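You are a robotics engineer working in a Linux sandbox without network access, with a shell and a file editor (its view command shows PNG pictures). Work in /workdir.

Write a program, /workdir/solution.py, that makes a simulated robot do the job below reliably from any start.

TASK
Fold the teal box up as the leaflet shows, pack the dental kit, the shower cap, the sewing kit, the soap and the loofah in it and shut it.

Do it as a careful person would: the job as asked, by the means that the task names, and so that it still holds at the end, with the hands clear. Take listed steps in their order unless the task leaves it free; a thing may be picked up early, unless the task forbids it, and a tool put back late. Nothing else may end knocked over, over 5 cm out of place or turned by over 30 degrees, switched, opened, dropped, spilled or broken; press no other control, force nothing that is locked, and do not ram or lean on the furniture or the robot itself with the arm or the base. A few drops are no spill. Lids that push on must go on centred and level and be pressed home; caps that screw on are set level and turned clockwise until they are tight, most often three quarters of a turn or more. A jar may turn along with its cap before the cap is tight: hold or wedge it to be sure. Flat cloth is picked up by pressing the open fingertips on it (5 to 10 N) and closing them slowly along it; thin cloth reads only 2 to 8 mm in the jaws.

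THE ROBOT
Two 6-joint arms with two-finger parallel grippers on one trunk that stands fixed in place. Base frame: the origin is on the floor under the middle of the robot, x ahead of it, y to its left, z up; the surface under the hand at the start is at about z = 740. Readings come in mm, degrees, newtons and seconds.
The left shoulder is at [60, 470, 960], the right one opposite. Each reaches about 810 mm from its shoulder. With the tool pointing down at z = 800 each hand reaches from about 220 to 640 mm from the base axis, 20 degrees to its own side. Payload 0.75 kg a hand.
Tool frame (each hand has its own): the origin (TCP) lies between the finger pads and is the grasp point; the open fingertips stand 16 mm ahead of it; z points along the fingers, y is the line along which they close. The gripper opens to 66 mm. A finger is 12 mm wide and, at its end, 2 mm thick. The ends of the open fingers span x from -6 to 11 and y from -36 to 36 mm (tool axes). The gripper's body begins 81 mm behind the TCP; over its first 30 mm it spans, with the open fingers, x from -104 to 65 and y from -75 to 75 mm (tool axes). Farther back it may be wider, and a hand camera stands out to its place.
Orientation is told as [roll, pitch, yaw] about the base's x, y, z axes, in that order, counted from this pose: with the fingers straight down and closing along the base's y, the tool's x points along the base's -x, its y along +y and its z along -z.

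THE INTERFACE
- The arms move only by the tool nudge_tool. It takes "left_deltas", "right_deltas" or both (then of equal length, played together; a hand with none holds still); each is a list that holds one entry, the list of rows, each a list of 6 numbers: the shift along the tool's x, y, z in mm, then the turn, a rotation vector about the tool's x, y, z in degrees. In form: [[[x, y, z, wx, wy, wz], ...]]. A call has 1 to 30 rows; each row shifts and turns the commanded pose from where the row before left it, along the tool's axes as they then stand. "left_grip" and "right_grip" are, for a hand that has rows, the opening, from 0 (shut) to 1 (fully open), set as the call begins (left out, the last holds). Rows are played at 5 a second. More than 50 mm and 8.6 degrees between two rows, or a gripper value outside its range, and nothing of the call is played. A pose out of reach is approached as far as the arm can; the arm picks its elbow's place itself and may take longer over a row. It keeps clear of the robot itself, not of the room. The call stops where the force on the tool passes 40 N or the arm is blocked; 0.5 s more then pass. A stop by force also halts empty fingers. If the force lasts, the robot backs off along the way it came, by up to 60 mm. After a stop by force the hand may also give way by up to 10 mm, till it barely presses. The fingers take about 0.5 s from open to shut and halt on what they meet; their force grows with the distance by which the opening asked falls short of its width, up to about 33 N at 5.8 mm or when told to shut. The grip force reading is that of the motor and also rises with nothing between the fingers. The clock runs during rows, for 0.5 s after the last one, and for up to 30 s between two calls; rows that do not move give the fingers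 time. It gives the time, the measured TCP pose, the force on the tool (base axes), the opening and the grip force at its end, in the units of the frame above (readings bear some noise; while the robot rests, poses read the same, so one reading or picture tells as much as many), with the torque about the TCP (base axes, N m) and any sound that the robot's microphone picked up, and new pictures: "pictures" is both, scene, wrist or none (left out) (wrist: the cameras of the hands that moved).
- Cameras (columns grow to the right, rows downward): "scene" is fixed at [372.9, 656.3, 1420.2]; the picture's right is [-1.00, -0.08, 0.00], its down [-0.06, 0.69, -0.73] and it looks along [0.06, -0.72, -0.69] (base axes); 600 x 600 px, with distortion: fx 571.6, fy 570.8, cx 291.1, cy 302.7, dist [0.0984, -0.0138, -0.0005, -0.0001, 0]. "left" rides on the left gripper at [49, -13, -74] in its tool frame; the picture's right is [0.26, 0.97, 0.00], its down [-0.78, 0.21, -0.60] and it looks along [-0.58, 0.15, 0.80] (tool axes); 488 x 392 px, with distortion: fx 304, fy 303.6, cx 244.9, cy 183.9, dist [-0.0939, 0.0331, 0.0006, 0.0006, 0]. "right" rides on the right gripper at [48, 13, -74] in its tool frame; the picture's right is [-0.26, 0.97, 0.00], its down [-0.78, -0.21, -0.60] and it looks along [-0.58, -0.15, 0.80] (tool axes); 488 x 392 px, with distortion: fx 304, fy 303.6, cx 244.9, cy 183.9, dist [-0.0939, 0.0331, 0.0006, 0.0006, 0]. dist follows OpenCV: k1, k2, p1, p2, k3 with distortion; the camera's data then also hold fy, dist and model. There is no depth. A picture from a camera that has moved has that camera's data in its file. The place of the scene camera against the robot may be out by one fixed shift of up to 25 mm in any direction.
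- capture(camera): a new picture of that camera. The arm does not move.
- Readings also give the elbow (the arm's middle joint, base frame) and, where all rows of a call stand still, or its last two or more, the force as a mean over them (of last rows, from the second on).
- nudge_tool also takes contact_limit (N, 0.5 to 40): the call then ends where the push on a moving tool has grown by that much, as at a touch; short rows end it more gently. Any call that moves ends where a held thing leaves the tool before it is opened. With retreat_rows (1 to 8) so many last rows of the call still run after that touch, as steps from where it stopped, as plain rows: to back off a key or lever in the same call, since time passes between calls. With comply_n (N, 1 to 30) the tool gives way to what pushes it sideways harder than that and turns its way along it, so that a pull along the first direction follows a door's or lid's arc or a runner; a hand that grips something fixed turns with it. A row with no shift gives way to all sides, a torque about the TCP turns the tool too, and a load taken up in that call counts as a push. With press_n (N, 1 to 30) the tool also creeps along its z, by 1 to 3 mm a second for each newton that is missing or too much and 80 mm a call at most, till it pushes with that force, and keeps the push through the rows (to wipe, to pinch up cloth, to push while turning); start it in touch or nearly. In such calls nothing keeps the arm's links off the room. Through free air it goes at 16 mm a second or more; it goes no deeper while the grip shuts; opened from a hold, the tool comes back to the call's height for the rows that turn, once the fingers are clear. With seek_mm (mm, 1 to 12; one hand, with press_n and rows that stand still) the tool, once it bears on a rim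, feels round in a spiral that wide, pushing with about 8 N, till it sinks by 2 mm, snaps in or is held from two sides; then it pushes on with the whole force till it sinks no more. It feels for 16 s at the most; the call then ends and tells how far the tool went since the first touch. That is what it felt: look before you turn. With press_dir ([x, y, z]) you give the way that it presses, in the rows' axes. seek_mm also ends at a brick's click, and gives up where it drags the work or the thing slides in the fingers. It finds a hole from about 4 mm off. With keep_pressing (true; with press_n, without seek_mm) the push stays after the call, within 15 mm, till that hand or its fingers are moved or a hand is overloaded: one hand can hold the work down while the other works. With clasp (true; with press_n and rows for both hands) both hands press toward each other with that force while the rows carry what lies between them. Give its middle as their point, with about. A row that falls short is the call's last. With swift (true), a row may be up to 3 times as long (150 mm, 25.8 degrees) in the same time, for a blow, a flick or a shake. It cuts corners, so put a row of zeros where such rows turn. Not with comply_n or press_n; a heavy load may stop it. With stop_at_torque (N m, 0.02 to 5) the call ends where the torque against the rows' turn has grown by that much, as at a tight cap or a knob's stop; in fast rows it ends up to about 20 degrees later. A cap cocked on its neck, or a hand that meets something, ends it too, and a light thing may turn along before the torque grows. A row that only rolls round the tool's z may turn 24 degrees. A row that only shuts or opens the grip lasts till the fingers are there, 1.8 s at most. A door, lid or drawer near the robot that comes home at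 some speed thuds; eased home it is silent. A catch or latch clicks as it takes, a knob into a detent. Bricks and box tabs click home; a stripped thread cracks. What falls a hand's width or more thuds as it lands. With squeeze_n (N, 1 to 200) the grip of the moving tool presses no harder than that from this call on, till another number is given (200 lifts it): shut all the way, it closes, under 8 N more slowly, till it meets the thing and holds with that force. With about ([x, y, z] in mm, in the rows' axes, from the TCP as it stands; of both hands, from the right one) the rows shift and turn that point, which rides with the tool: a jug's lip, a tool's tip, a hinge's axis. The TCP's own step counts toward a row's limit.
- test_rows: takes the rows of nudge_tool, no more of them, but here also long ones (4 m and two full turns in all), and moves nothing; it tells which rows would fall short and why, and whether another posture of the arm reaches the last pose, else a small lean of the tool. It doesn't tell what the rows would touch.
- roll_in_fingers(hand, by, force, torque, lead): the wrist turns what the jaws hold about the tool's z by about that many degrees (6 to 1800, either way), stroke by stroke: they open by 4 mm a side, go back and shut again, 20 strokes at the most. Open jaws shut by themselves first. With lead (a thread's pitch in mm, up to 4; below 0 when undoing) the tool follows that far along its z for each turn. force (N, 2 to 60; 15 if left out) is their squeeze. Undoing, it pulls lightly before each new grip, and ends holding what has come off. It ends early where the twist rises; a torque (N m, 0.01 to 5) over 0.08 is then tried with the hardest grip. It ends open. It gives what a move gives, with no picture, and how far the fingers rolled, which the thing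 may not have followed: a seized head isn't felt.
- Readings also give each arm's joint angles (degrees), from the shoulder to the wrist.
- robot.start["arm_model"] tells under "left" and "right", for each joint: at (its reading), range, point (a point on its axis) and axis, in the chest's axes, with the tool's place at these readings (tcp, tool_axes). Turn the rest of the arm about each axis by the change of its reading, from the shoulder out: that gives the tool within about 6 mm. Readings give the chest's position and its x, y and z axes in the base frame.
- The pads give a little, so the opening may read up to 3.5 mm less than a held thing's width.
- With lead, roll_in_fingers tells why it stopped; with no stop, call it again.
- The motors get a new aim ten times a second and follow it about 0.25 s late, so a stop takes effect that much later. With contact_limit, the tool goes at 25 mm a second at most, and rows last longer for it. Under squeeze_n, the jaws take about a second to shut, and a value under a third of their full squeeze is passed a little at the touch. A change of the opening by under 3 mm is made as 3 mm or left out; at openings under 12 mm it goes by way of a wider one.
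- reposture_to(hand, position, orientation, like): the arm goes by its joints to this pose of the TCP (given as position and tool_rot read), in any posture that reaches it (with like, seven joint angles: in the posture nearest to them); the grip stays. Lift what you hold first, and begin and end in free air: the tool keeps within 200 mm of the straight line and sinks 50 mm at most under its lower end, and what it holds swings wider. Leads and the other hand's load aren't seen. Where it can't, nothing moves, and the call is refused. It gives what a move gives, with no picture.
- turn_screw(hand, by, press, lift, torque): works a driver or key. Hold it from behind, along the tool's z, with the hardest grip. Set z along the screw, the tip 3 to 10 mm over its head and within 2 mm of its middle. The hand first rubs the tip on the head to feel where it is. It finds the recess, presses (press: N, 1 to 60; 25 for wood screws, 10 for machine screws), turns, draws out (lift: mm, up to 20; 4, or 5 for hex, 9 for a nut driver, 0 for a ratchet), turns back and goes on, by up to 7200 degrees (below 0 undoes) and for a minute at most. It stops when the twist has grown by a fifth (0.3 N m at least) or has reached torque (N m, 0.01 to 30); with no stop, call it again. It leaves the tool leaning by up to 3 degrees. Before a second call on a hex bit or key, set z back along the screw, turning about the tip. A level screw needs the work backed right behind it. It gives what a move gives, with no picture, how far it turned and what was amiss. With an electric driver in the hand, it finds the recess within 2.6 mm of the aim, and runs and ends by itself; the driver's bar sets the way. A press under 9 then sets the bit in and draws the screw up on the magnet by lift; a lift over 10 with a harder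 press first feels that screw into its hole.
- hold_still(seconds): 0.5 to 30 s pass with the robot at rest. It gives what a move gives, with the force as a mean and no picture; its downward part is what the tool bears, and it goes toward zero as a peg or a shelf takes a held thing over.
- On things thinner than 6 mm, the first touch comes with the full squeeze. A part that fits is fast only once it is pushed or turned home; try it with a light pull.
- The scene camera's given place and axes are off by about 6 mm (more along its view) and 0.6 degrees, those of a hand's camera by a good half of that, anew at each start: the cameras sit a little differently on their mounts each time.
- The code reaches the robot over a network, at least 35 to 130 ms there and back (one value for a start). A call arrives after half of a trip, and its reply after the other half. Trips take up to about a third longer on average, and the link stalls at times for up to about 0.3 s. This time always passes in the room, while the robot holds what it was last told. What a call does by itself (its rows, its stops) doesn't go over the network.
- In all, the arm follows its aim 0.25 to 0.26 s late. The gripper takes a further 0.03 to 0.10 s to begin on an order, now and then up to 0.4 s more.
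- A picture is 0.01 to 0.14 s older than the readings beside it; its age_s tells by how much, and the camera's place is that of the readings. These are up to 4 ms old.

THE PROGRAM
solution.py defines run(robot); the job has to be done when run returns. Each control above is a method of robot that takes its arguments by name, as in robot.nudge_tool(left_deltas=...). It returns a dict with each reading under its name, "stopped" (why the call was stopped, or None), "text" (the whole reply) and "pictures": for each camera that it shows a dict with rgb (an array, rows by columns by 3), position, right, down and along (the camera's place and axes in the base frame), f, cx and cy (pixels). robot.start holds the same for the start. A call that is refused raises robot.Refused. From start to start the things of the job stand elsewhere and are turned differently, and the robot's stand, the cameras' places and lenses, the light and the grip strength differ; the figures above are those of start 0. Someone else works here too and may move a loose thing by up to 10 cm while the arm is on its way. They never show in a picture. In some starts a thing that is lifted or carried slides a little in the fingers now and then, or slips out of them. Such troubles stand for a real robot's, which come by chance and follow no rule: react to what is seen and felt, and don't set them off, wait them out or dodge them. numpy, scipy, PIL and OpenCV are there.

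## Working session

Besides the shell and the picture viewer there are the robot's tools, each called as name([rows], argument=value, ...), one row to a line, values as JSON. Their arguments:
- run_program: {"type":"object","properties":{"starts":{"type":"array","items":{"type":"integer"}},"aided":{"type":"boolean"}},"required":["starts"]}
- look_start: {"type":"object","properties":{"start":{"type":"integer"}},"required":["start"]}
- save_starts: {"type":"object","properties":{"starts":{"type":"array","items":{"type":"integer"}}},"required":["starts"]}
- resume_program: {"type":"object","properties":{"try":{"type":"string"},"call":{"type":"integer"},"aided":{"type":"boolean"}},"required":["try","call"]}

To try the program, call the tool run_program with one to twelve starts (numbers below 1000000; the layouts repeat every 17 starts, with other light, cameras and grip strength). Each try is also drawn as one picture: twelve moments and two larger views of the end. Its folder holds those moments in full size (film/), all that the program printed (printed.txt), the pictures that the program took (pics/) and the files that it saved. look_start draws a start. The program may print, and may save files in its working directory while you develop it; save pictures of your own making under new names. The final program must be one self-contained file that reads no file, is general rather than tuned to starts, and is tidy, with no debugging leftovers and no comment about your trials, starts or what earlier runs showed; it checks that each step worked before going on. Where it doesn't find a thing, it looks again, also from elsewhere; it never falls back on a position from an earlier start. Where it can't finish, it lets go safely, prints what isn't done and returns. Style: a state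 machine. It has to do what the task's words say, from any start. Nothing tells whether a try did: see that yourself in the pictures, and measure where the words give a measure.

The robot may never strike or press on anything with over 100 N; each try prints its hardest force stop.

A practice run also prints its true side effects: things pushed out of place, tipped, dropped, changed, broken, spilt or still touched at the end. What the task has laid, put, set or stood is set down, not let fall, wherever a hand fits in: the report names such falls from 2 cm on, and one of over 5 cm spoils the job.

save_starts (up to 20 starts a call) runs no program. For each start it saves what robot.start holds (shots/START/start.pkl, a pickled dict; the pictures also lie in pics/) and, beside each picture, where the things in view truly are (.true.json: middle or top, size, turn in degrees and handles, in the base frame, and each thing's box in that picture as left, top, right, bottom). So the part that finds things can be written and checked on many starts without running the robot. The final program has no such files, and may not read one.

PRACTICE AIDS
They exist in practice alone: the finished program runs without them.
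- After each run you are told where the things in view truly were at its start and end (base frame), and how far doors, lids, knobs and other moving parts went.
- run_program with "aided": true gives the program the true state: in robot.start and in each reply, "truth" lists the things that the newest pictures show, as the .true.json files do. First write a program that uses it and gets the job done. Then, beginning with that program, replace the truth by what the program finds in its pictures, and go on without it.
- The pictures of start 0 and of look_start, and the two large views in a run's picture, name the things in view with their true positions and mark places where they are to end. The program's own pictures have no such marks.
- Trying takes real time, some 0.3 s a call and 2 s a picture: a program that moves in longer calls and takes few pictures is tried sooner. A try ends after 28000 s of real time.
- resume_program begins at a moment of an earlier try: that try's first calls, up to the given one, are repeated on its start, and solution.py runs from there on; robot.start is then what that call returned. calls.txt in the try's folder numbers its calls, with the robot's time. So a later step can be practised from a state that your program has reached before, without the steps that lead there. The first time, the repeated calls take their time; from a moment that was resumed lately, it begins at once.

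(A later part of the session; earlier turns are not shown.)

```bash
cd /workdir && cat src/p6_plan.py
```

```text
# ------------------------------------------------------------------ planning

SIDES = ['right', 'left']
EARS = [f'{side}_{end}_ear' for end in ('front', 'back') for side in SIDES]
TRAY = SIDES + EARS + ['front', 'top', 'inner']
LID_PARTS = ['right_wing', 'left_wing', 'flap']
STAGES = [SIDES, EARS, ['front'], ['inner'], ['tabs'], ['back'], LID_PARTS]
WALL_TOP = 54.1
ENOUGH, AMPLE = 12, 20

Stroke = namedtuple('Stroke', 'frame moves flip cost')
Plan = namedtuple('Plan', 'score margin hand stroke hold')


def poses_of(stroke):
    return stroke.frame @ np.array([M for m in stroke.moves for M in m.poses]) @ rot('z', stroke.flip)


def pressing(spots, tilts):
    """Poses in which the shut fingers stand on these spots, with the spot and the tilt of each."""
    turns = np.r_[grid([0], [0], range(0, 360, 90)), grid(range(0, 360, 45), tilts, range(0, 360, 90))]
    heading, tilt, spin = np.tile(turns, (len(spots), 1)).T
    spots = np.repeat(spots, len(turns), 0)
    return shift(*spots.T) @ shift(z=5 * sind(tilt)) @ rot('z', heading) @ rot('y', tilt) @ rot('z', spin) @ shift(z=TIP) @ DOWN, spots, tilt


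def slippery(poses):
    """Whether fingers that stand in these poses touch with their smooth flank instead of their pads."""
    return poses[..., 2, 0] < -.4


def places_of(rows):
    """The frames of footprints at rows of x, y and yaw."""
    return shift(rows[..., 0], rows[..., 1], TABLE) @ rot('z', rows[..., 2])


def tipping(state, tilt):
    """The states of the box while it is rocked about its back crease to this tilt."""
    return [BOX.state(state, tilt=t) for t in np.linspace(state[4], tilt, int(np.ceil(abs(tilt - state[4]) / 4)) + 1)]


def wall_grips(state):
    """Poses that pinch a standing wall of the box, in the frame of its base, each with a cost."""
    walls = [(side, 0, state[BOX.index(side)]) for side in SIDES if state[BOX.index(side)] > 65]
    if state[BOX.index('top')] > 80:
        walls.append(('front', -3.4, 90))
    level = BOX.state(unplaced(state), tilt=0)
    return [(BOX.crease(level, wall) @ rot('y', 90 - angle) @ pad(u, v, 30, roll=roll, point=MID) @ rot('z', flip),
             abs(v) / 25 + abs(roll) / 10 + 5 * (wall == 'front'))
            for wall, u, angle in walls for v, roll, flip in grid((-45, 0, 45), range(-45, 46, 15), (0, 180))]


class Step:
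    """One fold of the box in this state: the strokes that make it, and where the other hand may hold the box down.

    All is given in the frame of the box's footprint.
    """

    def __init__(self, name, state):
        self.name = name
        self.before = BOX.state(unplaced(state), tilt=state[BOX.index('back')] * (name in LID_PARTS + ['back']))
        self.strokes, self.spots, self.press, self.tilts = [], None, 0, (20, 35, 50)
        self.swept, self.failures, self.clearance = [], [], 3
        kind = ('side' if name in SIDES else 'ear' if name in EARS else 'lid_part' if name in LID_PARTS else name)
        self.after = BOX.state(self.before, **getattr(self, 'design_' + kind)())
        self.states = [self.before, *self.swept, self.after]
        self.keys = np.array([P[np.linspace(0, len(P) - 1, 14).round().astype(int)] for P in map(poses_of, self.strokes)])
        self.cost = np.array([[s.cost] for s in self.strokes], float)
        self.pair = 99 + 0 * self.cost
        if self.press:
            self.choose_holds()

    def angle(self, part):
        return self.before[BOX.index(part)]

    def achieved(self, state):
        """Whether the box in this state shows the fold."""
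        def angle(*parts):
            return sum(state[BOX.index(part)] for part in parts)

        if self.name in ('inner', 'tabs'):
            return angle('front') > 78 and angle('top', 'inner') > 160
        if self.name == 'shut':
            return angle('back', 'lid') > 174 and angle('flap') > 80
        least = {'front': 12, 'back': 24, 'flap': 40}.get(self.name, 80)
        return angle(self.name) > least and (self.name != 'front' or angle('top', 'inner') > 48)

    def add(self, frame, moves, cost=0):
        self.strokes += [Stroke(frame, moves, flip, cost) for flip in (0, 180)]

    def sweep(self, part, passed, failed):
        self.swept += [BOX.state(self.before, **{part: a}) for a in passed]
        self.failures += [BOX.state(self.before, **{part: a}) for a in failed]

    def design_side(self):
        crease = BOX.crease(self.before, self.name)
        for v, s, lean in itertools.product((-58, 0, 58), (1, -1), (7, 22)):
            self.add(crease @ shift(y=v - 6 * s), bend(51.5, 42, self.angle(self.name), 166, 15, s, lean), abs(v) / 30 + lean / 5)
        self.spots, self.press = grid(range(-60, 61, 30), (-110, -60, -30, 0, 30, 60, 110), [3]), 22
        self.sweep(self.name, (45, 125, 165), range(0, 80, 12))
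        return {self.name: 88, self.name + '_front_ear': -36, self.name + '_back_ear': -36}

    def design_ear(self):
        x, y = BOX.hinges[BOX.names.index(self.name)][:2, 3]
        turn = np.sign(x * y)
        for tilt in (0, 12):
            self.add(shift(x, y) @ rot('z', 0 if x > 0 else 180), twist_ear(self.angle(self.name), turn, tilt), tilt / 6)
        self.spots, self.press = grid((-75, -35, 0, 35, 75), (-178, -155, -115, -55, -20, 20, 55, 115, 160, 200), [3]), 15
        self.sweep(self.name, (30, 160), range(-40, 60, 15))
        return {self.name: 90}

    def design_front(self):
        for v, s in itertools.product((-12, 0, 12), (1, -1)):
            moves = raise_front(self.angle('front'), self.angle('top') + self.angle('inner'), s)
            self.add(BOX.crease(self.before, 'front') @ shift(y=v - 6 * s), moves, abs(v) / 8)
        self.spots, self.press = grid(range(-60, 61, 20), (0, 20, 40, 55), [3]), 20
        self.swept = [BOX.state(self.before, front=60, top=45, inner=20)]
        self.failures = [BOX.state(self.before, front=f, top=t, inner=t) for f in (0, 25) for t in (0, 12, 25, 40) if f + t < 65]
        return dict(front=29, top=45, inner=20)

    def design_inner(self):
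        for v, roll in itertools.product((-10, 0, 10), (-12, 0, 12)):
            self.add(BOX.crease(self.before, 'front') @ shift(y=v), roll_over(self.angle('front'), roll), abs(v) / 6 + abs(roll) / 4)
        self.spots, self.press = grid(range(-60, 61, 20), (15, 35, 55), [3]), 20
        self.swept = [BOX.state(self.before, front=88, top=45, inner=20)]
        self.failures = [BOX.state(self.before, front=f, top=t, inner=t) for f in (20, 45, 65, 80) for t in (33, 52, 70)]
        return dict(front=90, top=82, inner=97)

    def design_tabs(self):
        for v, roll in itertools.product((-20, 0, 20), (-20, 0, 20)):
            self.add(BOX.crease(self.before, 'front') @ shift(y=v), press_home(v, roll), abs(v) / 10 + abs(roll) / 4)
        self.failures = [BOX.state(self.before, front=f, top=50, inner=55) for f in (45, 60, 80)]
        return dict(front=90, top=90, inner=90)

    def design_back(self):
        def tipped(*angles):
            return [BOX.state(self.before, back=a, tilt=a) for a in angles]

        crease = BOX.crease(tipped(0)[0], 'back')
        for v, lean, roll in itertools.product((-35, 0, 35), (15, 40), (-25, 0, 25)):
            self.add(crease @ shift(y=v), tip_up(max(0, self.angle('back')), lean, roll), abs(v) / 20 + abs(roll) / 8 + lean / 20)
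        self.spots, self.press, self.tilts = grid((-18, 0, 18), (108, 116), [3]), 20, (35, 50)
        self.swept, self.failures = tipped(25, 70, 92), tipped(0, 12, 24, 48) + [BOX.state(self.before, back=45, tilt=0)]
        return dict(back=36, tilt=36)

    def design_lid_part(self):
        self.before[BOX.index('lid')] = 0
        top, offsets = (105, (-45, 0, 45)) if self.name == 'flap' else (172, (-20, 0, 20))
        for v, s, lean in itertools.product(offsets, (1, -1), (7, 22)):
            self.add(BOX.crease(self.before, self.name) @ shift(y=v), bend(43.3, 32, self.angle(self.name), top, 9, s, lean), abs(v) / 30 + lean / 5)
        self.spots, self.press = grid(range(-60, 61, 30), (195, 220, 250, 275) + (110, 160) * (self.name != 'flap'), [3]), 20
        self.sweep(self.name, (45, 90, top), range(0, int(at_rest(top)) - 10, 12))
        return {self.name: at_rest(top)}

    def design_shut(self):
        for v, roll in itertools.product((-45, -15, 15, 45), (-24, -12, 0, 12, 24)):
            moves = shut_lid(self.angle('back'), self.angle('lid'), roll)
            self.add(BOX.crease(self.before, 'back') @ shift(y=v), moves, abs(v) / 30 + abs(roll) / 5)
        self.spots, self.press, self.tilts, self.clearance = grid(range(-45, 46, 15), [-82.5], [WALL_TOP]), 16, (50, 62), 6
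        self.swept = [BOX.state(self.before, back=90, lid=a, flap=f) for a, f in ((0, 58), (30, 58), (56, 58), (66, 90), (80, 90))]
        self.failures = [BOX.state(self.before, back=b, lid=a, flap=90 if a + b > 160 else 58) for b in (47, 70, 88) for a in range(0, 85, 10)]
        if self.angle('back') + self.angle('lid') > 160:
            self.before[BOX.index('flap')] = 90
        return dict(back=90, lid=90, flap=90, right_wing=92, left_wing=92)

    def within_reach(self, places):
        """A quick test of places for the box: whether the wrists could be near enough to the shoulders."""
        def near(hand, poses):
            wrists = poses[..., :3, 3] - HAND * poses[..., :3, 2]
            shoulders = np.einsum('nji,nj->ni', places[:, :3, :3], SHOULDER[hand] - places[:, :3, 3])
            return np.any([(norm(shoulders[:, None] - w) < 592).all(1) for w in wrists], 0)

        return np.any([near(hand, self.keys) & (near(other, self.holds[::3, None]) if self.press else True) for hand, other in OTHER.items()], 0)

    def choose_holds(self):
        """Keeps the poses of the holding hand that are clear of the card and of the working hand."""
        holds, spots, tilt = pressing(self.spots, self.tilts)
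        balls = hand_balls(0)
        card = [block for s in self.states[:-1] for block in BOX.blocks(s)]
        clear = gap(placed(balls[balls[:, 2] < 0], holds), card + [(shift(z=-500), TABLE_TOP[1])]) >= self.clearance
        clear &= (spots[:, 2] < WALL_TOP) | (abs(holds[:, 2, 0]) > .5)  # fingertips that lie flat catch in the wall's seams
        holds, spots, tilt = holds[clear], spots[clear], tilt[clear]
        hull, radii = placed(HULL, holds)
        pair = np.array([np.min([apart(placed(HULL, M), (hull, radii)) for M in keys[::2]], 0) for keys in self.keys])
        offside = np.array([abs(apply(inv(s.frame), spots)[:, 1]) for s in self.strokes]) * (self.name not in EARS)
        pair[offside > (62 if self.name == 'shut' else 90)] = -99
        used = pair.max(0) >= ENOUGH
        self.holds, self.spots, self.pair = holds[used], spots[used], pair[:, used]
        self.cost = self.cost + (tilt / 7 + offside / 8 + 10 * slippery(holds))[:, used]


class Chart:
    """The places to which the box in this state can slide, as rows of x, y and yaw, with the ways there."""

    def __init__(self, room, state, turning):
        self.room, self.state = room, state
        here = state[[0, 1, 3]]
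        cells = grid(range(-30, 31), range(-45, 46), range(-30 * turning, 30 * turning + 1))
        rows = here + cells * [16, 16, 6]
        reached = np.min([norm(rows[:, :2] - at[:2]) for at in SHOULDER.values()], 0) < 760
        cells = cells[reached & (rows[:, 0] > min(230, here[0] - 1)) & (abs(rows[:, 1] - 60) < max(330, abs(here[1] - 60) + 1)) | ~cells.any(1)]
        cells = cells[np.argsort(norm(cells), kind='stable')]
        clear = room.fits(state, places_of(here + cells * [16, 16, 6]))
        free = clear >= min(6, clear[0] - 2)
        self.rows = here + cells[free] * [16, 16, 6]
        i, j = cKDTree(cells[free]).query_pairs(1.8, output_type='ndarray').T
        lengths = norm((self.rows[i] - self.rows[j]) * [1, 1, 2]) * (1 + 6 / np.clip(clear[free][j], 2, 30))
        graph = csr_matrix((lengths, (i, j)), shape=(len(self.rows),) * 2)
        self.far, self.before = csgraph.dijkstra(graph, False, 0, return_predecessors=True)

    def way(self, k):
        """The states of the box along a smooth way to a place."""
        way = [k]
        while way[-1]:
            way.append(self.before[way[-1]])
        way = self.rows[way[::-1]]
        for _ in range(30 * (len(way) > 2)):
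            smooth = (way[:-2] + way[1:-1] + way[2:]) / 3
            ok = self.room.fits(self.state, places_of(smooth)) >= np.minimum(self.room.fits(self.state, places_of(way[1:-1])), 16)
            way[1:-1][ok] = smooth[ok]
        return [BOX.state(self.state, x=x, y=y, yaw=yaw) for x, y, yaw in way]


class Room:
    """The table with what stands on it; tells where the box may lie and how the hands can work on it."""

    def __init__(self, corners):
        self.table = cv2.convexHull(np.float32(corners[:, :2]).copy())[:, 0].astype(float)
        self.leaflet, self.board = [], []

    def inside(self, points):
        """How far points lie within the part of the table that is known."""
        along = np.roll(self.table, -1, 0) - self.table
        inward = along[:, ::-1] * [-1, 1] / norm(along)[:, None]
        return (points[..., :2] @ inward.T - (self.table * inward).sum(1)).min(-1)

    def fits(self, state, places):
        """The room (mm) around the box in this state when its footprint is at these places."""
        if len(places) > 2000:
            return np.concatenate([self.fits(state, part) for part in np.array_split(places, len(places) // 1000)])
        rim = BOX.rim_points(BOX.frames(unplaced(state)))[::7]
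        raised = rim[rim[:, 2] > 12]
        room = gap((apply(places, rim), 0), self.leaflet + self.board + [COLUMN])
        if len(raised):
            room = np.minimum(room, gap((apply(places, raised), 0), [DECK]))
        middle = (0, 200 if state[4] > 20 else 0, 0)
        return np.minimum(room, self.inside(apply(places, [middle])[..., 0, :]) - 30)

    def free(self, hand, poses, opening=OPEN, board=True):
        """The room left to a hand at work, which keeps off the board too unless it works there."""
        room = reach(hand, poses)
        near = room > 0
        balls = arm_balls(hand, poses[near], hand_balls(opening))
        room[near] = np.minimum(room[near], gap(balls, self.leaflet + self.board * board) + 4)
        return room

    def plan(self, step, place, least=ENOUGH, thorough=True):
        """The best way to do a step with the box at this place, if there is one."""
        keys, plans = place @ step.keys, []
        tips = apply(keys, [MID])[..., 0, :]
        footed = np.where(tips[..., 2] < TABLE + 12, self.inside(tips) + ENOUGH, 99).min(1)
        for hand, other in OTHER.items():
            margin = np.minimum(np.minimum(self.free(hand, keys).min(1) * unbroken(hand, keys), footed)[:, None], step.pair)
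            if step.press:
                margin[:, (margin.max(0) < least) | (self.inside(apply(place, step.spots)) < 10)] = -99
                used = margin.max(0) >= least
                margin[:, used] = np.minimum(margin[:, used], self.free(other, place @ step.holds[used], 0))
            score = np.where(margin < least, -np.inf, np.minimum(margin, 28) - step.cost)
            for k in np.argsort(-score, axis=None)[:30 if thorough else 1]:
                i, j = np.unravel_index(k, score.shape)
                if score[i, j] == -np.inf:
                    break
                hold, m = step.holds[j] if step.press else None, min(margin[i, j], 28)
                if step.press and thorough:
                    m = min(m, apart(arm_balls(hand, keys[i]), arm_balls(other, place @ hold)).min())
                if m >= least:
                    plans.append(Plan(m - step.cost[i, j], m, hand, step.strokes[i], hold))
        return max(plans, key=lambda p: p.score, default=None)

    def prospects(self, steps, chart, merit):
        """Places on a chart, the best first: the first step can be done there, and as many of the others as may be."""
        places = places_of(chart.rows)
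        clear = np.where(np.isfinite(chart.far), 30., 0)
        for s in steps[0].states[::-1]:
            ok = clear >= ENOUGH
            clear[ok] = np.minimum(clear[ok], self.fits(s, places[ok]))
        fitting = np.flatnonzero(clear >= ENOUGH)
        fitting = fitting[steps[0].within_reach(places[fitting])]
        scores = {}
        for k in np.random.default_rng(0).permutation(fitting)[:2000]:
            plan = self.plan(steps[0], places[k], AMPLE - 4, False)
            if plan:
                scores[k] = clear[k] / 3 - chart.far[k] / 35 + 2 * plan.score
            if len(scores) == 120:
                break
        rated = []
        for value, k in sorted(zip(list(scores.values()) + merit(places[list(scores)]), scores), reverse=True)[:60]:
            if not self.plan(steps[0], places[k], AMPLE - 4):
                continue
            for step in steps[1:]:
                plan = self.suits(step, places[k], AMPLE - 4, False)
                if not plan:
                    break
                value += 6 + plan.score / 3
            rated.append((value, k))
        return [k for _, k in sorted(rated, reverse=True)]

    def suits(self, step, place, least=ENOUGH, thorough=True):
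        """Like plan, where the box also has room for the step."""
        if min(self.fits(s, place[None])[0] for s in step.states) >= least - 8:
            return self.plan(step, place, least, thorough)

    def best_hand(self, paths, costs, opening, board=True):
        """The hand and the number of the path that it can follow best, if there is any."""
        margins = np.array([self.free(hand, paths, opening, board).min(1) * unbroken(hand, paths) for hand in HANDS])
        score = np.where(margins >= ENOUGH, np.minimum(margins, 28) - costs, -np.inf)
        h, k = np.unravel_index(score.argmax(), score.shape)
        return (HANDS[h], k) if score[h, k] > -np.inf else None

    def legs(self, states):
        """Hands with their paths that pinch a wall and take the box through these states, and the state after each."""
        grips, costs = map(np.array, zip(*wall_grips(states[0])))
        paths = np.array([BOX.frames(s)[0] for s in states]) @ grips[:, None]
        legs, first = [], 0
        while first < len(states) - 1:
            margins = np.array([self.free(hand, paths[:, first:], 36) for hand in HANDS])
            jumps = np.array([abs(np.diff(ik(hand, paths[:, first:]), axis=1)).max(-1) > 60 for hand in HANDS])
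            margins = np.minimum.accumulate(np.where(np.insert(jumps, 0, False, -1), 0, margins), -1)
            steady = [s[4] in (states[0][4], states[-1][4]) for s in states[first:]]
            ends = np.flatnonzero((margins >= ENOUGH + 2).any((0, 1)) & steady)
            if not ends.any() or len(legs) == 4:
                return None
            h, k = np.unravel_index(np.argmax(np.minimum(margins[..., ends[-1]], 28) - costs - 99 * (margins[..., ends[-1]] < ENOUGH)), margins.shape[:2])
            legs.append((HANDS[h], paths[k, first:first + ends[-1] + 1], states[first + ends[-1]]))
            first += ends[-1]
        return legs

    def slide(self, spots, way, blocks, gripping):
        """A hand and its path that set the shut fingers on one of the spots, clear of the blocks, and take them along a way."""
        poses, spots, tilt = pressing(spots, (15, 30, 42, 52))
        clear = np.min([gap(placed(hand_balls(0), shift(z=z) @ poses), blocks) for z in (0, 15, 30)], 0)
        usable = (clear > 3) & (gap(placed(hand_balls(0)[1:7], poses), [TABLE_TOP]) > 0) & ~(slippery(poses) & gripping)
        cost = tilt / 6 + norm(spots - spots.mean(0)) / 25 - np.minimum(clear, 18)
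        paths = shift(*way.T) @ poses[usable, None]
        best = usable.any() and self.best_hand(paths[:, ::max(1, len(way) // 4)], cost[usable], 0, False)
        return (best[0], paths[best[1]]) if best else None

    def shove(self, board, heading, distance, blocks):
        """A hand and its path that push the board by its edge, in line with its middle."""
        slant = abs(np.array([cosd(heading - board[3]), sind(heading - board[3])]))
        k = np.argmax(slant / BOARD.size[:2])
        if slant[k] < cosd(29):
            return None
        way = np.array([cosd(heading), sind(heading), 0])
        spot = board[:3] - way * (BOARD.size[k] / 2 + 16) / slant[k]
        return self.slide(spot[None], np.linspace(0, distance + 11 / slant[k], 9)[:, None] * way, blocks + BOARD.blocks(board), False)
```

```bash
cd /workdir && cat devjob.py dev_solution.py flow.sh brief.sh calls.sh st.sh build.sh ed.py; ls runs | tail -12
```

```text
"""Development wrapper round the job: logs truth against estimates, saves and resumes."""
import sys, time, pickle, json, os, traceback
import prog, rec
from prog import *
CFG = json.load(open('/workdir/cfg.json'))
NAMES = {'front': 'front wall', 'top': 'wall top', 'inner': 'inner wall', 'back': 'back wall', 'right': 'right side', 'left': 'left side'}
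def short(n): return ''.join(w[0] for w in n.split('_')) if '_' in n else n[:2] if n != 'left' and n != 'right' else n[0].upper()
def tname(n, truth):
    k = NAMES.get(n, n.replace('_', ' '))
    return k if k in truth else next((t for t in truth if t.endswith(k.split()[-1]) and t.startswith(k.split()[0]) or t == 'lid ' + k), k)
class Stop(Exception): pass
class Dev(Job):
    def __init__(s, r):
        s.r = r; s.troubles = 0
        if r.start.get('time', 1) > 0:
            d = min((pickle.load(open('/workdir/runs/%s.pkl' % f, 'rb')) for f in CFG['resume']), key=lambda d: sum(norm(np.subtract(t['centre'], d['truth'].get(n, t)['centre'])) for n, t in r.now.items() if 'centre' in t)); r.calls = d.pop('calls'); r.truth = d.pop('truth'); s.__dict__.update(d)
            s.hands.robot = r; s.state = getattr(s, CFG.get('state', 'choose')); s.tries = {}
            s.items = {n: Item(ITEMS[n], st) for n, st in s.items.items()}
            exec(CFG.get('patch', ''))
        else: super().__init__(r)
        move = s.hands.move
        def logged(paths, loads={}, grips={}, **o):
            try: return move(paths, loads, grips, **o)
            except Blocked as b: print('      STOP', b); raise
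            finally: s.show(paths)
        s.hands.move = logged
    def angles(s, now=True):
        T = s.r.now if now else s.r.truth
        return ' '.join('%s=%.0f' % (short(n), T[tname(n, T)]['now']) for n in BOX.names[1:] if abs(T.get(tname(n, T), {}).get('now', 0)) > 1.5)
    def show(s, paths):
        F = stand(s.box) if s.box is not None else np.eye(4); out = []
        if getattr(s, 'frame', None) is not None: F = F @ s.frame
        for h in paths:
            a = s.hands.arm[h]; R = s.hands.readings
            out.append('%s%s e%s F%s g%.0f' % (h[0].upper(), np.round(apply(inv(F) @ a.pose(), MID)).astype(int), np.round(a.error() @ F[:3, :3]).astype(int), np.round(np.array(R[h + '_wrist_force']) @ F[:3, :3]).astype(int), a.width))
        b = s.r.now.get('teal box'); heard = [l for l in s.hands.readings['text'].split('\n') if 'heard' in l]
        print('     ', s.r.calls, ' '.join(' '.join(out).split()).replace('[ ', '['), b and '%d,%d,%d/%d/%d' % (*b['centre'], b['yaw'], b['tilt']), s.angles(), *heard)
    def watch_box(s, views, rivals=()):
        s.r.seen.append((s.r.calls, len(views), s.box.copy(), list(rivals))); d = super().watch_box(views, rivals); b = s.r.truth.get('teal box'); T = s.r.truth
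        if b: print('   see', s.r.calls, 'box', s.box[[0, 1, 3, 4]], 'err', s.box[:2] - b['centre'][:2], '%.1f' % wrap(s.box[3] - b['yaw']), 'tilt', b['tilt'], 'moved %.0f' % d,
                    ' '.join('%s=%.0f/%.0f' % (short(n), s.box[BOX.index(n)], t) for n in BOX.names[1:] for t in [T.get(tname(n, T), {}).get('now', 0)] if max(abs(t), abs(s.box[BOX.index(n)])) > 2.5))
        return d
    def watch_item(s, name, views, radius):
        ok = super().watch_item(name, views, radius); t = s.r.truth.get(name); st = s.items[name].state
        print('   see', s.r.calls, name, ok, st[:4], t and ('err', st[:2] - t['centre'][:2], round((st[3] - t['yaw'] + 90) % 180 - 90, 1), t['centre'][2], t['tilt']))
        return ok
    def watch_board(s, views, radius):
        ok = super().watch_board(views, radius); t = s.r.truth.get('sundries board')
        print('   see', s.r.calls, 'board', ok, s.board[:4], t and ('err', s.board[:2] - t['centre'][:2], round((s.board[3] - t['yaw'] + 90) % 180 - 90, 1)))
        return ok
    def perform(s, hand, stroke, place, press):
        s.frame = stroke.frame
        try: return super().perform(hand, stroke, place, press)
        finally: s.frame = None
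    def save(s):
        d = {k: v for k, v in s.__dict__.items() if k not in ('r', 'state', 'step', 'plan', 'troubles')}
        h = s.hands; keep = h.robot, h.__dict__.pop('move'), h.views, h.readings; h.robot, h.views, h.readings = None, [], dict(h.readings, pictures={})
        d.update(calls=s.r.calls, truth=s.r.truth, items={n: i.state for n, i in s.items.items()})
        pickle.dump(d, open('job%d.pkl' % s.r.calls, 'wb')); h.robot, h.move, h.views, h.readings = keep
    def run(s):
        t0 = time.time()
        while s.state:
            n = s.state.__name__
            if n in ('choose', 'pack'): s.save()
            if n not in ('choose', 'prepare'):
                p = s.plan if n == 'fold' else None
                print('==', s.r.calls, 't%.0f' % s.hands.readings['time'], 'real%.0f' % (time.time() - t0), n, *((s.step.name, p.hand, 'margin %.0f' % p.margin) if p else ()))
            if set(CFG.get('until', ['never'])) <= s.done or time.time() - t0 > CFG.get('real', 1e9): break
            try: s.state = s.state()
            except Failed as trouble:
                s.troubles += 1; s.state = s.recover(trouble)
            if s.troubles > CFG.get('troubles', 99) or max(v for k, v in [*s.tries.items(), ('fold', 0)] if 'fold' in k) > CFG.get('folds', 99): break
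        print('== end', s.r.calls, 't%.0f' % s.hands.readings['time'], 'real%.0f' % (time.time() - t0), sorted(s.done))
def run(robot):
    r = rec.Rec(robot); out = sys.stdout; sys.stdout = open('out.txt', 'w', buffering=1)
    try: Dev(r).run()
    except Exception: traceback.print_exc(file=sys.stdout)
    finally: r.dump(); sys.stdout = out
import os, sys
os.environ['OMP_NUM_THREADS'] = os.environ['OPENBLAS_NUM_THREADS'] = '1'
sys.path.insert(0, '/workdir')
from devjob import run
#!/bin/bash
# flow.sh NNN : one paragraph for each start of a run
for d in /workdir/runs/$1*; do echo "## $(basename $d)"; grep -v -E '^      [0-9]|^   see|^      STOP' $d/out.txt | sed -E 's/^== ([0-9]+) t[0-9]+ real[0-9]+ (fold )?/\1:/; s/ (left|right) margin /(\1 /; s/\((l|r)[a-z]+ ([0-9]+)/(\1\2)/; s/ \(the readings are.*//; s/; the commanded pose.*//; s/the force on the tool passed its limit at/F/; s/right_/r/g; s/left_/l/g; s/front_ear/fe/g; s/back_ear/be/g; s/move_box/mv/; s/^Not done.*/GAVE UP/' | cut -c1-160 | tr '\n' ' '; echo; done
#!/bin/bash
# brief.sh run : states, troubles and the last sighting of each state
grep -v '^      [0-9]' /workdir/runs/$1/out.txt | sed -e 's/np.float64//g; s/array//g; s/  */ /g' | awk '/^ see [0-9]+ box/{last=$0; next} {if(last!="")print last; last=""; print} END{if(last!="")print last}' | cut -c1-${2:-200}
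#!/bin/bash
# calls.sh run from to [drop-regex]: the moves between two call numbers
awk -v a=$2 -v b=$3 '/^      [0-9]/{n=$1} n>=a && n<=b' /workdir/runs/$1/out.txt | sed -E -e 's/  */ /g' -e "s/ (${4:-zzz})=[-0-9/]+//g" | cut -c1-220
#!/bin/bash
# st.sh run a b [drop]: worker's moves only
./calls.sh $1 $2 $3 "${4:-R|L|rbe|lbe}" | sed -E 's/(g[0-9]+) [LR]\[[^g]*g[0-9]+/\1/; s/ [0-9]+,[-0-9]+,74[0-2]\/[-0-9]+\/0//; s/ \(the readings.*//; s/box \[[^]]*\] //; s/ [lr]fe=(8[6-9]|9[0-2])( |$)/\2/g; s/ [lr]fe=(8[6-9]|9[0-2])( |$)/\2/g' | cut -c1-150
#!/bin/bash
cd /workdir; python3 - <<'PY'
import glob
open('prog.py','w').write('\n\n'.join(open(f).read() for f in sorted(glob.glob('src/p*.py'))))
PY
python3 -c "import prog"
import glob
def path(f): return glob.glob('/workdir/src/%s_*.py' % f)[0] if len(f) == 2 else '/workdir/' + f
def sub(f, *pairs):
    f = path(f); s = open(f).read()
    for a, b in zip(pairs[::2], pairs[1::2]):
        assert s.count(a) == 1, (f, s.count(a), a[:70])
        s = s.replace(a, b)
    open(f, 'w').write(s)
def block(f, start, end, new):
    f = path(f); s = open(f).read(); assert s.count(start) == 1, (f, s.count(start), start)
    i = s.index(start); j = s.index(end, i + 1) if end else len(s)
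    open(f, 'w').write(s[:i] + new + s[j:])
068_start4
069_start4
070_start4
071_start4
072_start4
073_start4
074_start4
075_start4
076_start0
076_start1
076_start15
076_start2
```

```bash
cd /workdir && cat dream.py bg.sh ov.py vi.py
```

```text
"""The state machine on a kinematic robot with ideal perception and ideal folds."""
import os, sys, time, pickle, traceback
import prog
from prog import *
from fake import Fake
from world import BOX as BX, BOARD as BD, LEAF
np.set_printoptions(precision=0, suppress=True, linewidth=200)
LAY = pickle.load(open('layouts.pkl', 'rb'))
Arm.setpoint = lambda s, M, load: M
Hands.capture = lambda s, *c: (setattr(s.robot, 'pics', s.robot.pics + len(c)), [])[1]
Sight.fit = lambda s, shape, views, state, *a: (state, 0, 999)
Sight.follow = lambda s, shape, views, state, *a: (state.copy(), 0, 999)
Sight.agreement = lambda s, shape, views, states: np.zeros(len(states))
class Robot(Fake):
    pics = 0
    def nudge_tool(s, **k):
        r = super().nudge_tool(**k)
        for h in HANDS:
            if k.get(h + '_grip') == 0:
                s.w[h] = 2.5
                if k.get('squeeze_n') == ITEM_SQUEEZE:
                    it = min(s.job.items.values(), key=lambda i: norm(i.state[:3] - s.cmd[h][:3, 3]))
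                    s.w[h] = it.shape.size[int(abs(stand(it.state)[:3, 1] @ s.cmd[h][:3, 1]) > .7)] - 2
            s.low = min(getattr(s, 'low', 99), reach(h, s.cmd[h]))
        s.clicks = 1
        return dict(s.reply(), text='click')
class Dream(Job):
    def survey(s):
        n = s.n; s.box = BOX.state(x=BX[n][0], y=BX[n][1], yaw=BX[n][2]); s.board = BOARD.state(x=BD[n][0], y=BD[n][1], yaw=BD[n][2])
        for name, shape in ITEMS.items():
            t = LAY[n][1].get(name)
            if t: s.items[name] = Item(shape, shape.state(x=t['centre'][0], y=t['centre'][1], z=748, yaw=t['yaw']))
            else: s.done.add(name); s.say('NO ' + name)
        s.furnish(np.array([*LEAF[n][:2], TABLE, LEAF[n][2]]))
        return s.choose
    def choose(s):
        if set(sum(STAGES, [])) <= s.done and not getattr(s, 'kept', 0):
            s.kept = 1; st = s.state; s.state = s.step = s.plan = None; pickle.dump(s, open('/workdir/dreams/%d.pkl' % s.n, 'wb')); s.state = st
        return super().choose()
    def say(s, t): s.log.append(t)
    def push_board(s, goal, tol): s.say('board%s' % (goal - s.board[:2])); super().push_board(goal, tol); s.say('left%.0f' % norm(goal - s.board[:2]))
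    def slide_along(s, hand, path, press, push):
        super().slide_along(hand, path, press, push); s.say('%s:%s%.0f' % ('drag' if press > 5 else 'push', hand[0], np.degrees(np.arccos(-path[0][2, 2]))))
        if press < 5:
            d = path[-1][:2, 3] - path[0][:2, 3]; d *= 1 - 12 / norm(d); s.board[:2] += d
            for it in s.items.values(): it.state[:2] += d
    def move_box(s):
        r = super().move_box(); s.say('->%s' % s.box[[0, 1, 3, 4]]); return r
    def fold(s):
        s.say('%s:%s%.0f' % (''.join(w[0] for w in s.step.name.split('_')), s.plan.hand[0].upper(), s.plan.margin)); return super().fold()
    def put(s, n, way):
        super().put(n, way); s.say(n[:2] + ':' + way.hand[0] + '%.0f' % np.degrees(np.arccos(-way.grip[2, 2] * .99999)) + ('' if in_box(s.items[n], s.box) else '~'))
    def pinch_along(s, hand, path): s.say(hand[0] + '>'); super().pinch_along(hand, path)
    def recover(s, t): s.say('TROUBLE(%s)' % t); return super().recover(t)
if __name__ == '__main__':
    import io, contextlib
    for n in map(int, sys.argv[1:]):
        r = Robot(n); t = time.time(); j = Dream(r); r.job = j; j.n = n
        if os.environ.get('PACK'): j = pickle.load(open('/workdir/dreams/%d.pkl' % n, 'rb')); r = j.hands.robot; j.state = j.choose
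        j.log = []
        try:
            with contextlib.redirect_stdout(io.StringIO()): j.run()
        except Exception: traceback.print_exc()
        print(n, ' '.join(j.log).replace('. ', ' ').replace('.]', ']').replace('  ', ' '), '| DONE' if 'shut' in j.done else '| FAIL', 'sim %.0f calls %d pics %d cpu %.0f low %.0f' % (r.t, r.calls // 2, r.pics, time.time() - t, r.low), flush=True)
#!/bin/bash
# bg.sh layouts... : dream in the background (2 at a time) from a frozen copy; results in /workdir/dream.txt
mkdir -p /tmp/dr && cp /workdir/{prog,dream,fake,world}.py /workdir/layouts.pkl /tmp/dr/ && cd /tmp/dr || exit 1
export OMP_NUM_THREADS=1 OPENBLAS_NUM_THREADS=1
echo "$@" | tr ' ' '\n' | nohup nice -n 19 xargs -P ${P:-2} -n 1 python3 dream.py > /workdir/dream.txt 2>&1 &
[ -n "$WAIT" ] && wait && cat /workdir/dream.txt
"""ov.py run call... : the pictures of these calls with the outline of the job saved next after them (or before, with -b)"""
import sys, glob, re, rec, devjob
from tv import *
def job_near(d, c, before=False):
    ns = sorted(int(re.findall(r'job(\d+)', f)[0]) for f in glob.glob(f'/workdir/runs/{d}/job*.pkl'))
    n = next((n for n in ns[::-1] if n <= c), ns[0]) if before else next((n for n in ns if n >= c), ns[-1])
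    return pickle.load(open(f'/workdir/runs/{d}/job{n}.pkl', 'rb'))
job_after = job_near
def at(L, c):
    return max(i for i, l in enumerate(L) if l[0] <= c)
def views_at(L, c):
    c = at(L, c)
    r = next(l[3] for l in L[c::-1] if 'left_position' in l[3])
    return [View(k, dict(p, rgb=cv2.imdecode(p['rgb'], 1)), None if k == 'scene' else A(k, r)) for k, p in L[c][3]['pictures'].items()]
def true_box(L, c, like):
    T = {}
    for l in L[:at(L, c) + 1]: T.update({t['name'].replace('teal box ', ''): t for t in l[3].get('truth') or []})
    return BOX.state(like, **{n: T.get(devjob.tname(n, T), {}).get('now', 0) for n in BOX.names[1:]}), T
if __name__ == '__main__':
    before = '-b' in sys.argv; args = [a for a in sys.argv[1:] if a != '-b']
    d = args[0]; L = rec.load(d, False); ims = []
    for c in map(int, args[1:]):
        J = job_near(d, c, before)
        ims += [draw(J['sight'], v, [(BOX, J['box'])] + [(ITEMS[n], s) for n, s in J['items'].items()]) for v in views_at(L, c)]
    tile(ims, min(3, len(ims)), 1.3 if len(ims) < 4 else 1.1)
"""offline check of item tracking: every single hand picture in which an item is near the middle"""
import sys, glob, rec, devjob, ov
from tv import *
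shown = {}; rng = np.random.default_rng(0)
for d in sys.argv[1:]:
    L = rec.load(d, False); J = ov.job_near(d, 0); S = J['sight']; T = {}; res = []; first = None
    for l in L:
        T.update({t['name']: t for t in l[3].get('truth') or []})
        if l[0] <= J['calls']: first = dict(T); continue
        if not l[3]['pictures'] or 'scene' in l[3]['pictures']: continue
        v = ov.views_at(L, l[0])[0]; P = S.pose(v)
        for n, shape in ITEMS.items():
            t = T[n]; st = shape.state(x=t['centre'][0], y=t['centre'][1], z=t['centre'][2] - shape.size[2] / 2, yaw=t['yaw'])
            st[:2] += np.median([J['items'][k][:2] - first[k]['centre'][:2] for k in ITEMS], 0)
            at = v.project(P, st[None, :3])[0]; far = norm(st[:3] - P[:3, 3])
            if abs(at - [244, 170]).max() > 150 or far > 450 or st[2] > 750 or (far > 220 and rng.random() < .6): continue
            g = st + np.r_[rng.normal(size=2) * 3, 0, rng.normal() * 2, 0]
            s, _, pts = S.follow(shape, [v], g, 120, 90); s, _, pts = S.follow(shape, [v], s, 10, 90)
            if (pts < 14 and far < 220 or pts >= 14 and norm(s[:2] - st[:2]) > 9) and (n, int(far) // 8) not in shown: shown[n, int(far) // 8] = [draw(S, v, [(shape, s)]), draw(S, v, [(shape, st)], shape.paint)]; print(l[0], n, pts, v.camera)
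            res.append((far < 220, pts >= 14, norm(s[:2] - st[:2]), abs((s[3] - st[3] + 45) % 90 - 45), abs(wrap(2 * (s[3] - st[3]))) > 90, l[0], n))
    for close in (1, 0):
        R = [r for r in res if r[0] == close]; ok = [r for r in R if r[1]]
        if ok: print(d, 'close' if close else 'far', len(R), 'seen', len(ok), 'err50/90', np.percentile([r[2] for r in ok], [50, 90]), 'yaw', np.percentile([r[3] for r in ok], [50, 90]), 'quad', sum(r[4] for r in ok), 'bad', [(r[5], r[6][:2], round(r[2]), round(r[3])) for r in ok if r[2] > 7 or r[3] > 6][:6])
if shown: tile(sum(list(shown.values())[-6:], []), 4, .75)
```

```bash
cd /workdir && ./flow.sh 076
```

```text
## 076_start0
0:survey 25:right(r18) 59:mv 73:left(l28) 105:rfe(l28) 128:lfe(l28) 153:rbe(l26) 178:lbe(l28) 202:mv 214:front(l28) 247:inner(l28) 281:tabs(l28) 297:back(l28) 325:back(l28) 351:back(l28) 381:back(l28) back: stopped in row 5 (left hand): F 40 N == end 406 t638 real871 ['back', 'front', 'inner', 'left', 'lbe', 'lfe', 'right', 'rbe', 'rfe', 'tabs'] 
## 076_start1
0:survey Trouble: stopped in row 25 (right hand): the arm was blocked 25:survey 52:mv 65:right(r27) 96:mv 108:left(l25) Trouble: stopped in row 9 (right hand): the arm was blocked (hand on something outside) 142:review 147:mv Trouble: the box has moved 155:review 159:mv Trouble: the box has moved 166:review 170:mv Trouble: the wall is not between the jaws == end 179 t377 real551 ['right'] 
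## 076_start15
0:survey 25:right(l27) 55:mv 67:left(r28) 97:rfe(l27) 121:lfe(r28) 145:mv 158:rbe(l28) 181:lbe(r15) 204:front(r28) 240:inner(r28) 276:tabs(r28) 291:back(r28) 320:rwing(l28) 353:mv 367:lwing(r28) 398:flap(l28) 427:mv 441:pack 447:pack 453:pack 459:pack 465:pack 471:pack 477:pack 483:pack 489:pack Trouble: packing the dental kit keeps failing GAVE UP == end 493 t797 real1071 ['back', 'flap', 'front', 'inner', 'left', 'lbe', 'lfe', 'lwing', 'right', 'rbe', 'rfe', 'rwing', 'tabs'] 
## 076_start2
0:survey 21:right(l28) 53:mv 53:make_room 70:mv 82:left(r28) 114:rfe(l28) 139:lfe(r28) 164:mv 177:rbe(r28) 202:lbe(r28) 228:front(l28) 261:inner(l28) 296:tabs(l28) 312:mv 324:back(l28) 351:lwing(r27) 382:flap(r14) 411:mv 423:rwing(l28) 453:mv 468:put_board_back 495:pack 502:pack 508:pack 514:pack 520:pack 527:pack 534:pack 541:pack 547:pack 553:pack 559:pack Trouble: packing the shower cap keeps failing GAVE UP == end 563 t939 real1276 ['back', 'flap', 'front', 'inner', 'left', 'lbe', 'lfe', 'lwing', 'right', 'rbe', 'rfe', 'rwing', 'tabs'] 
```

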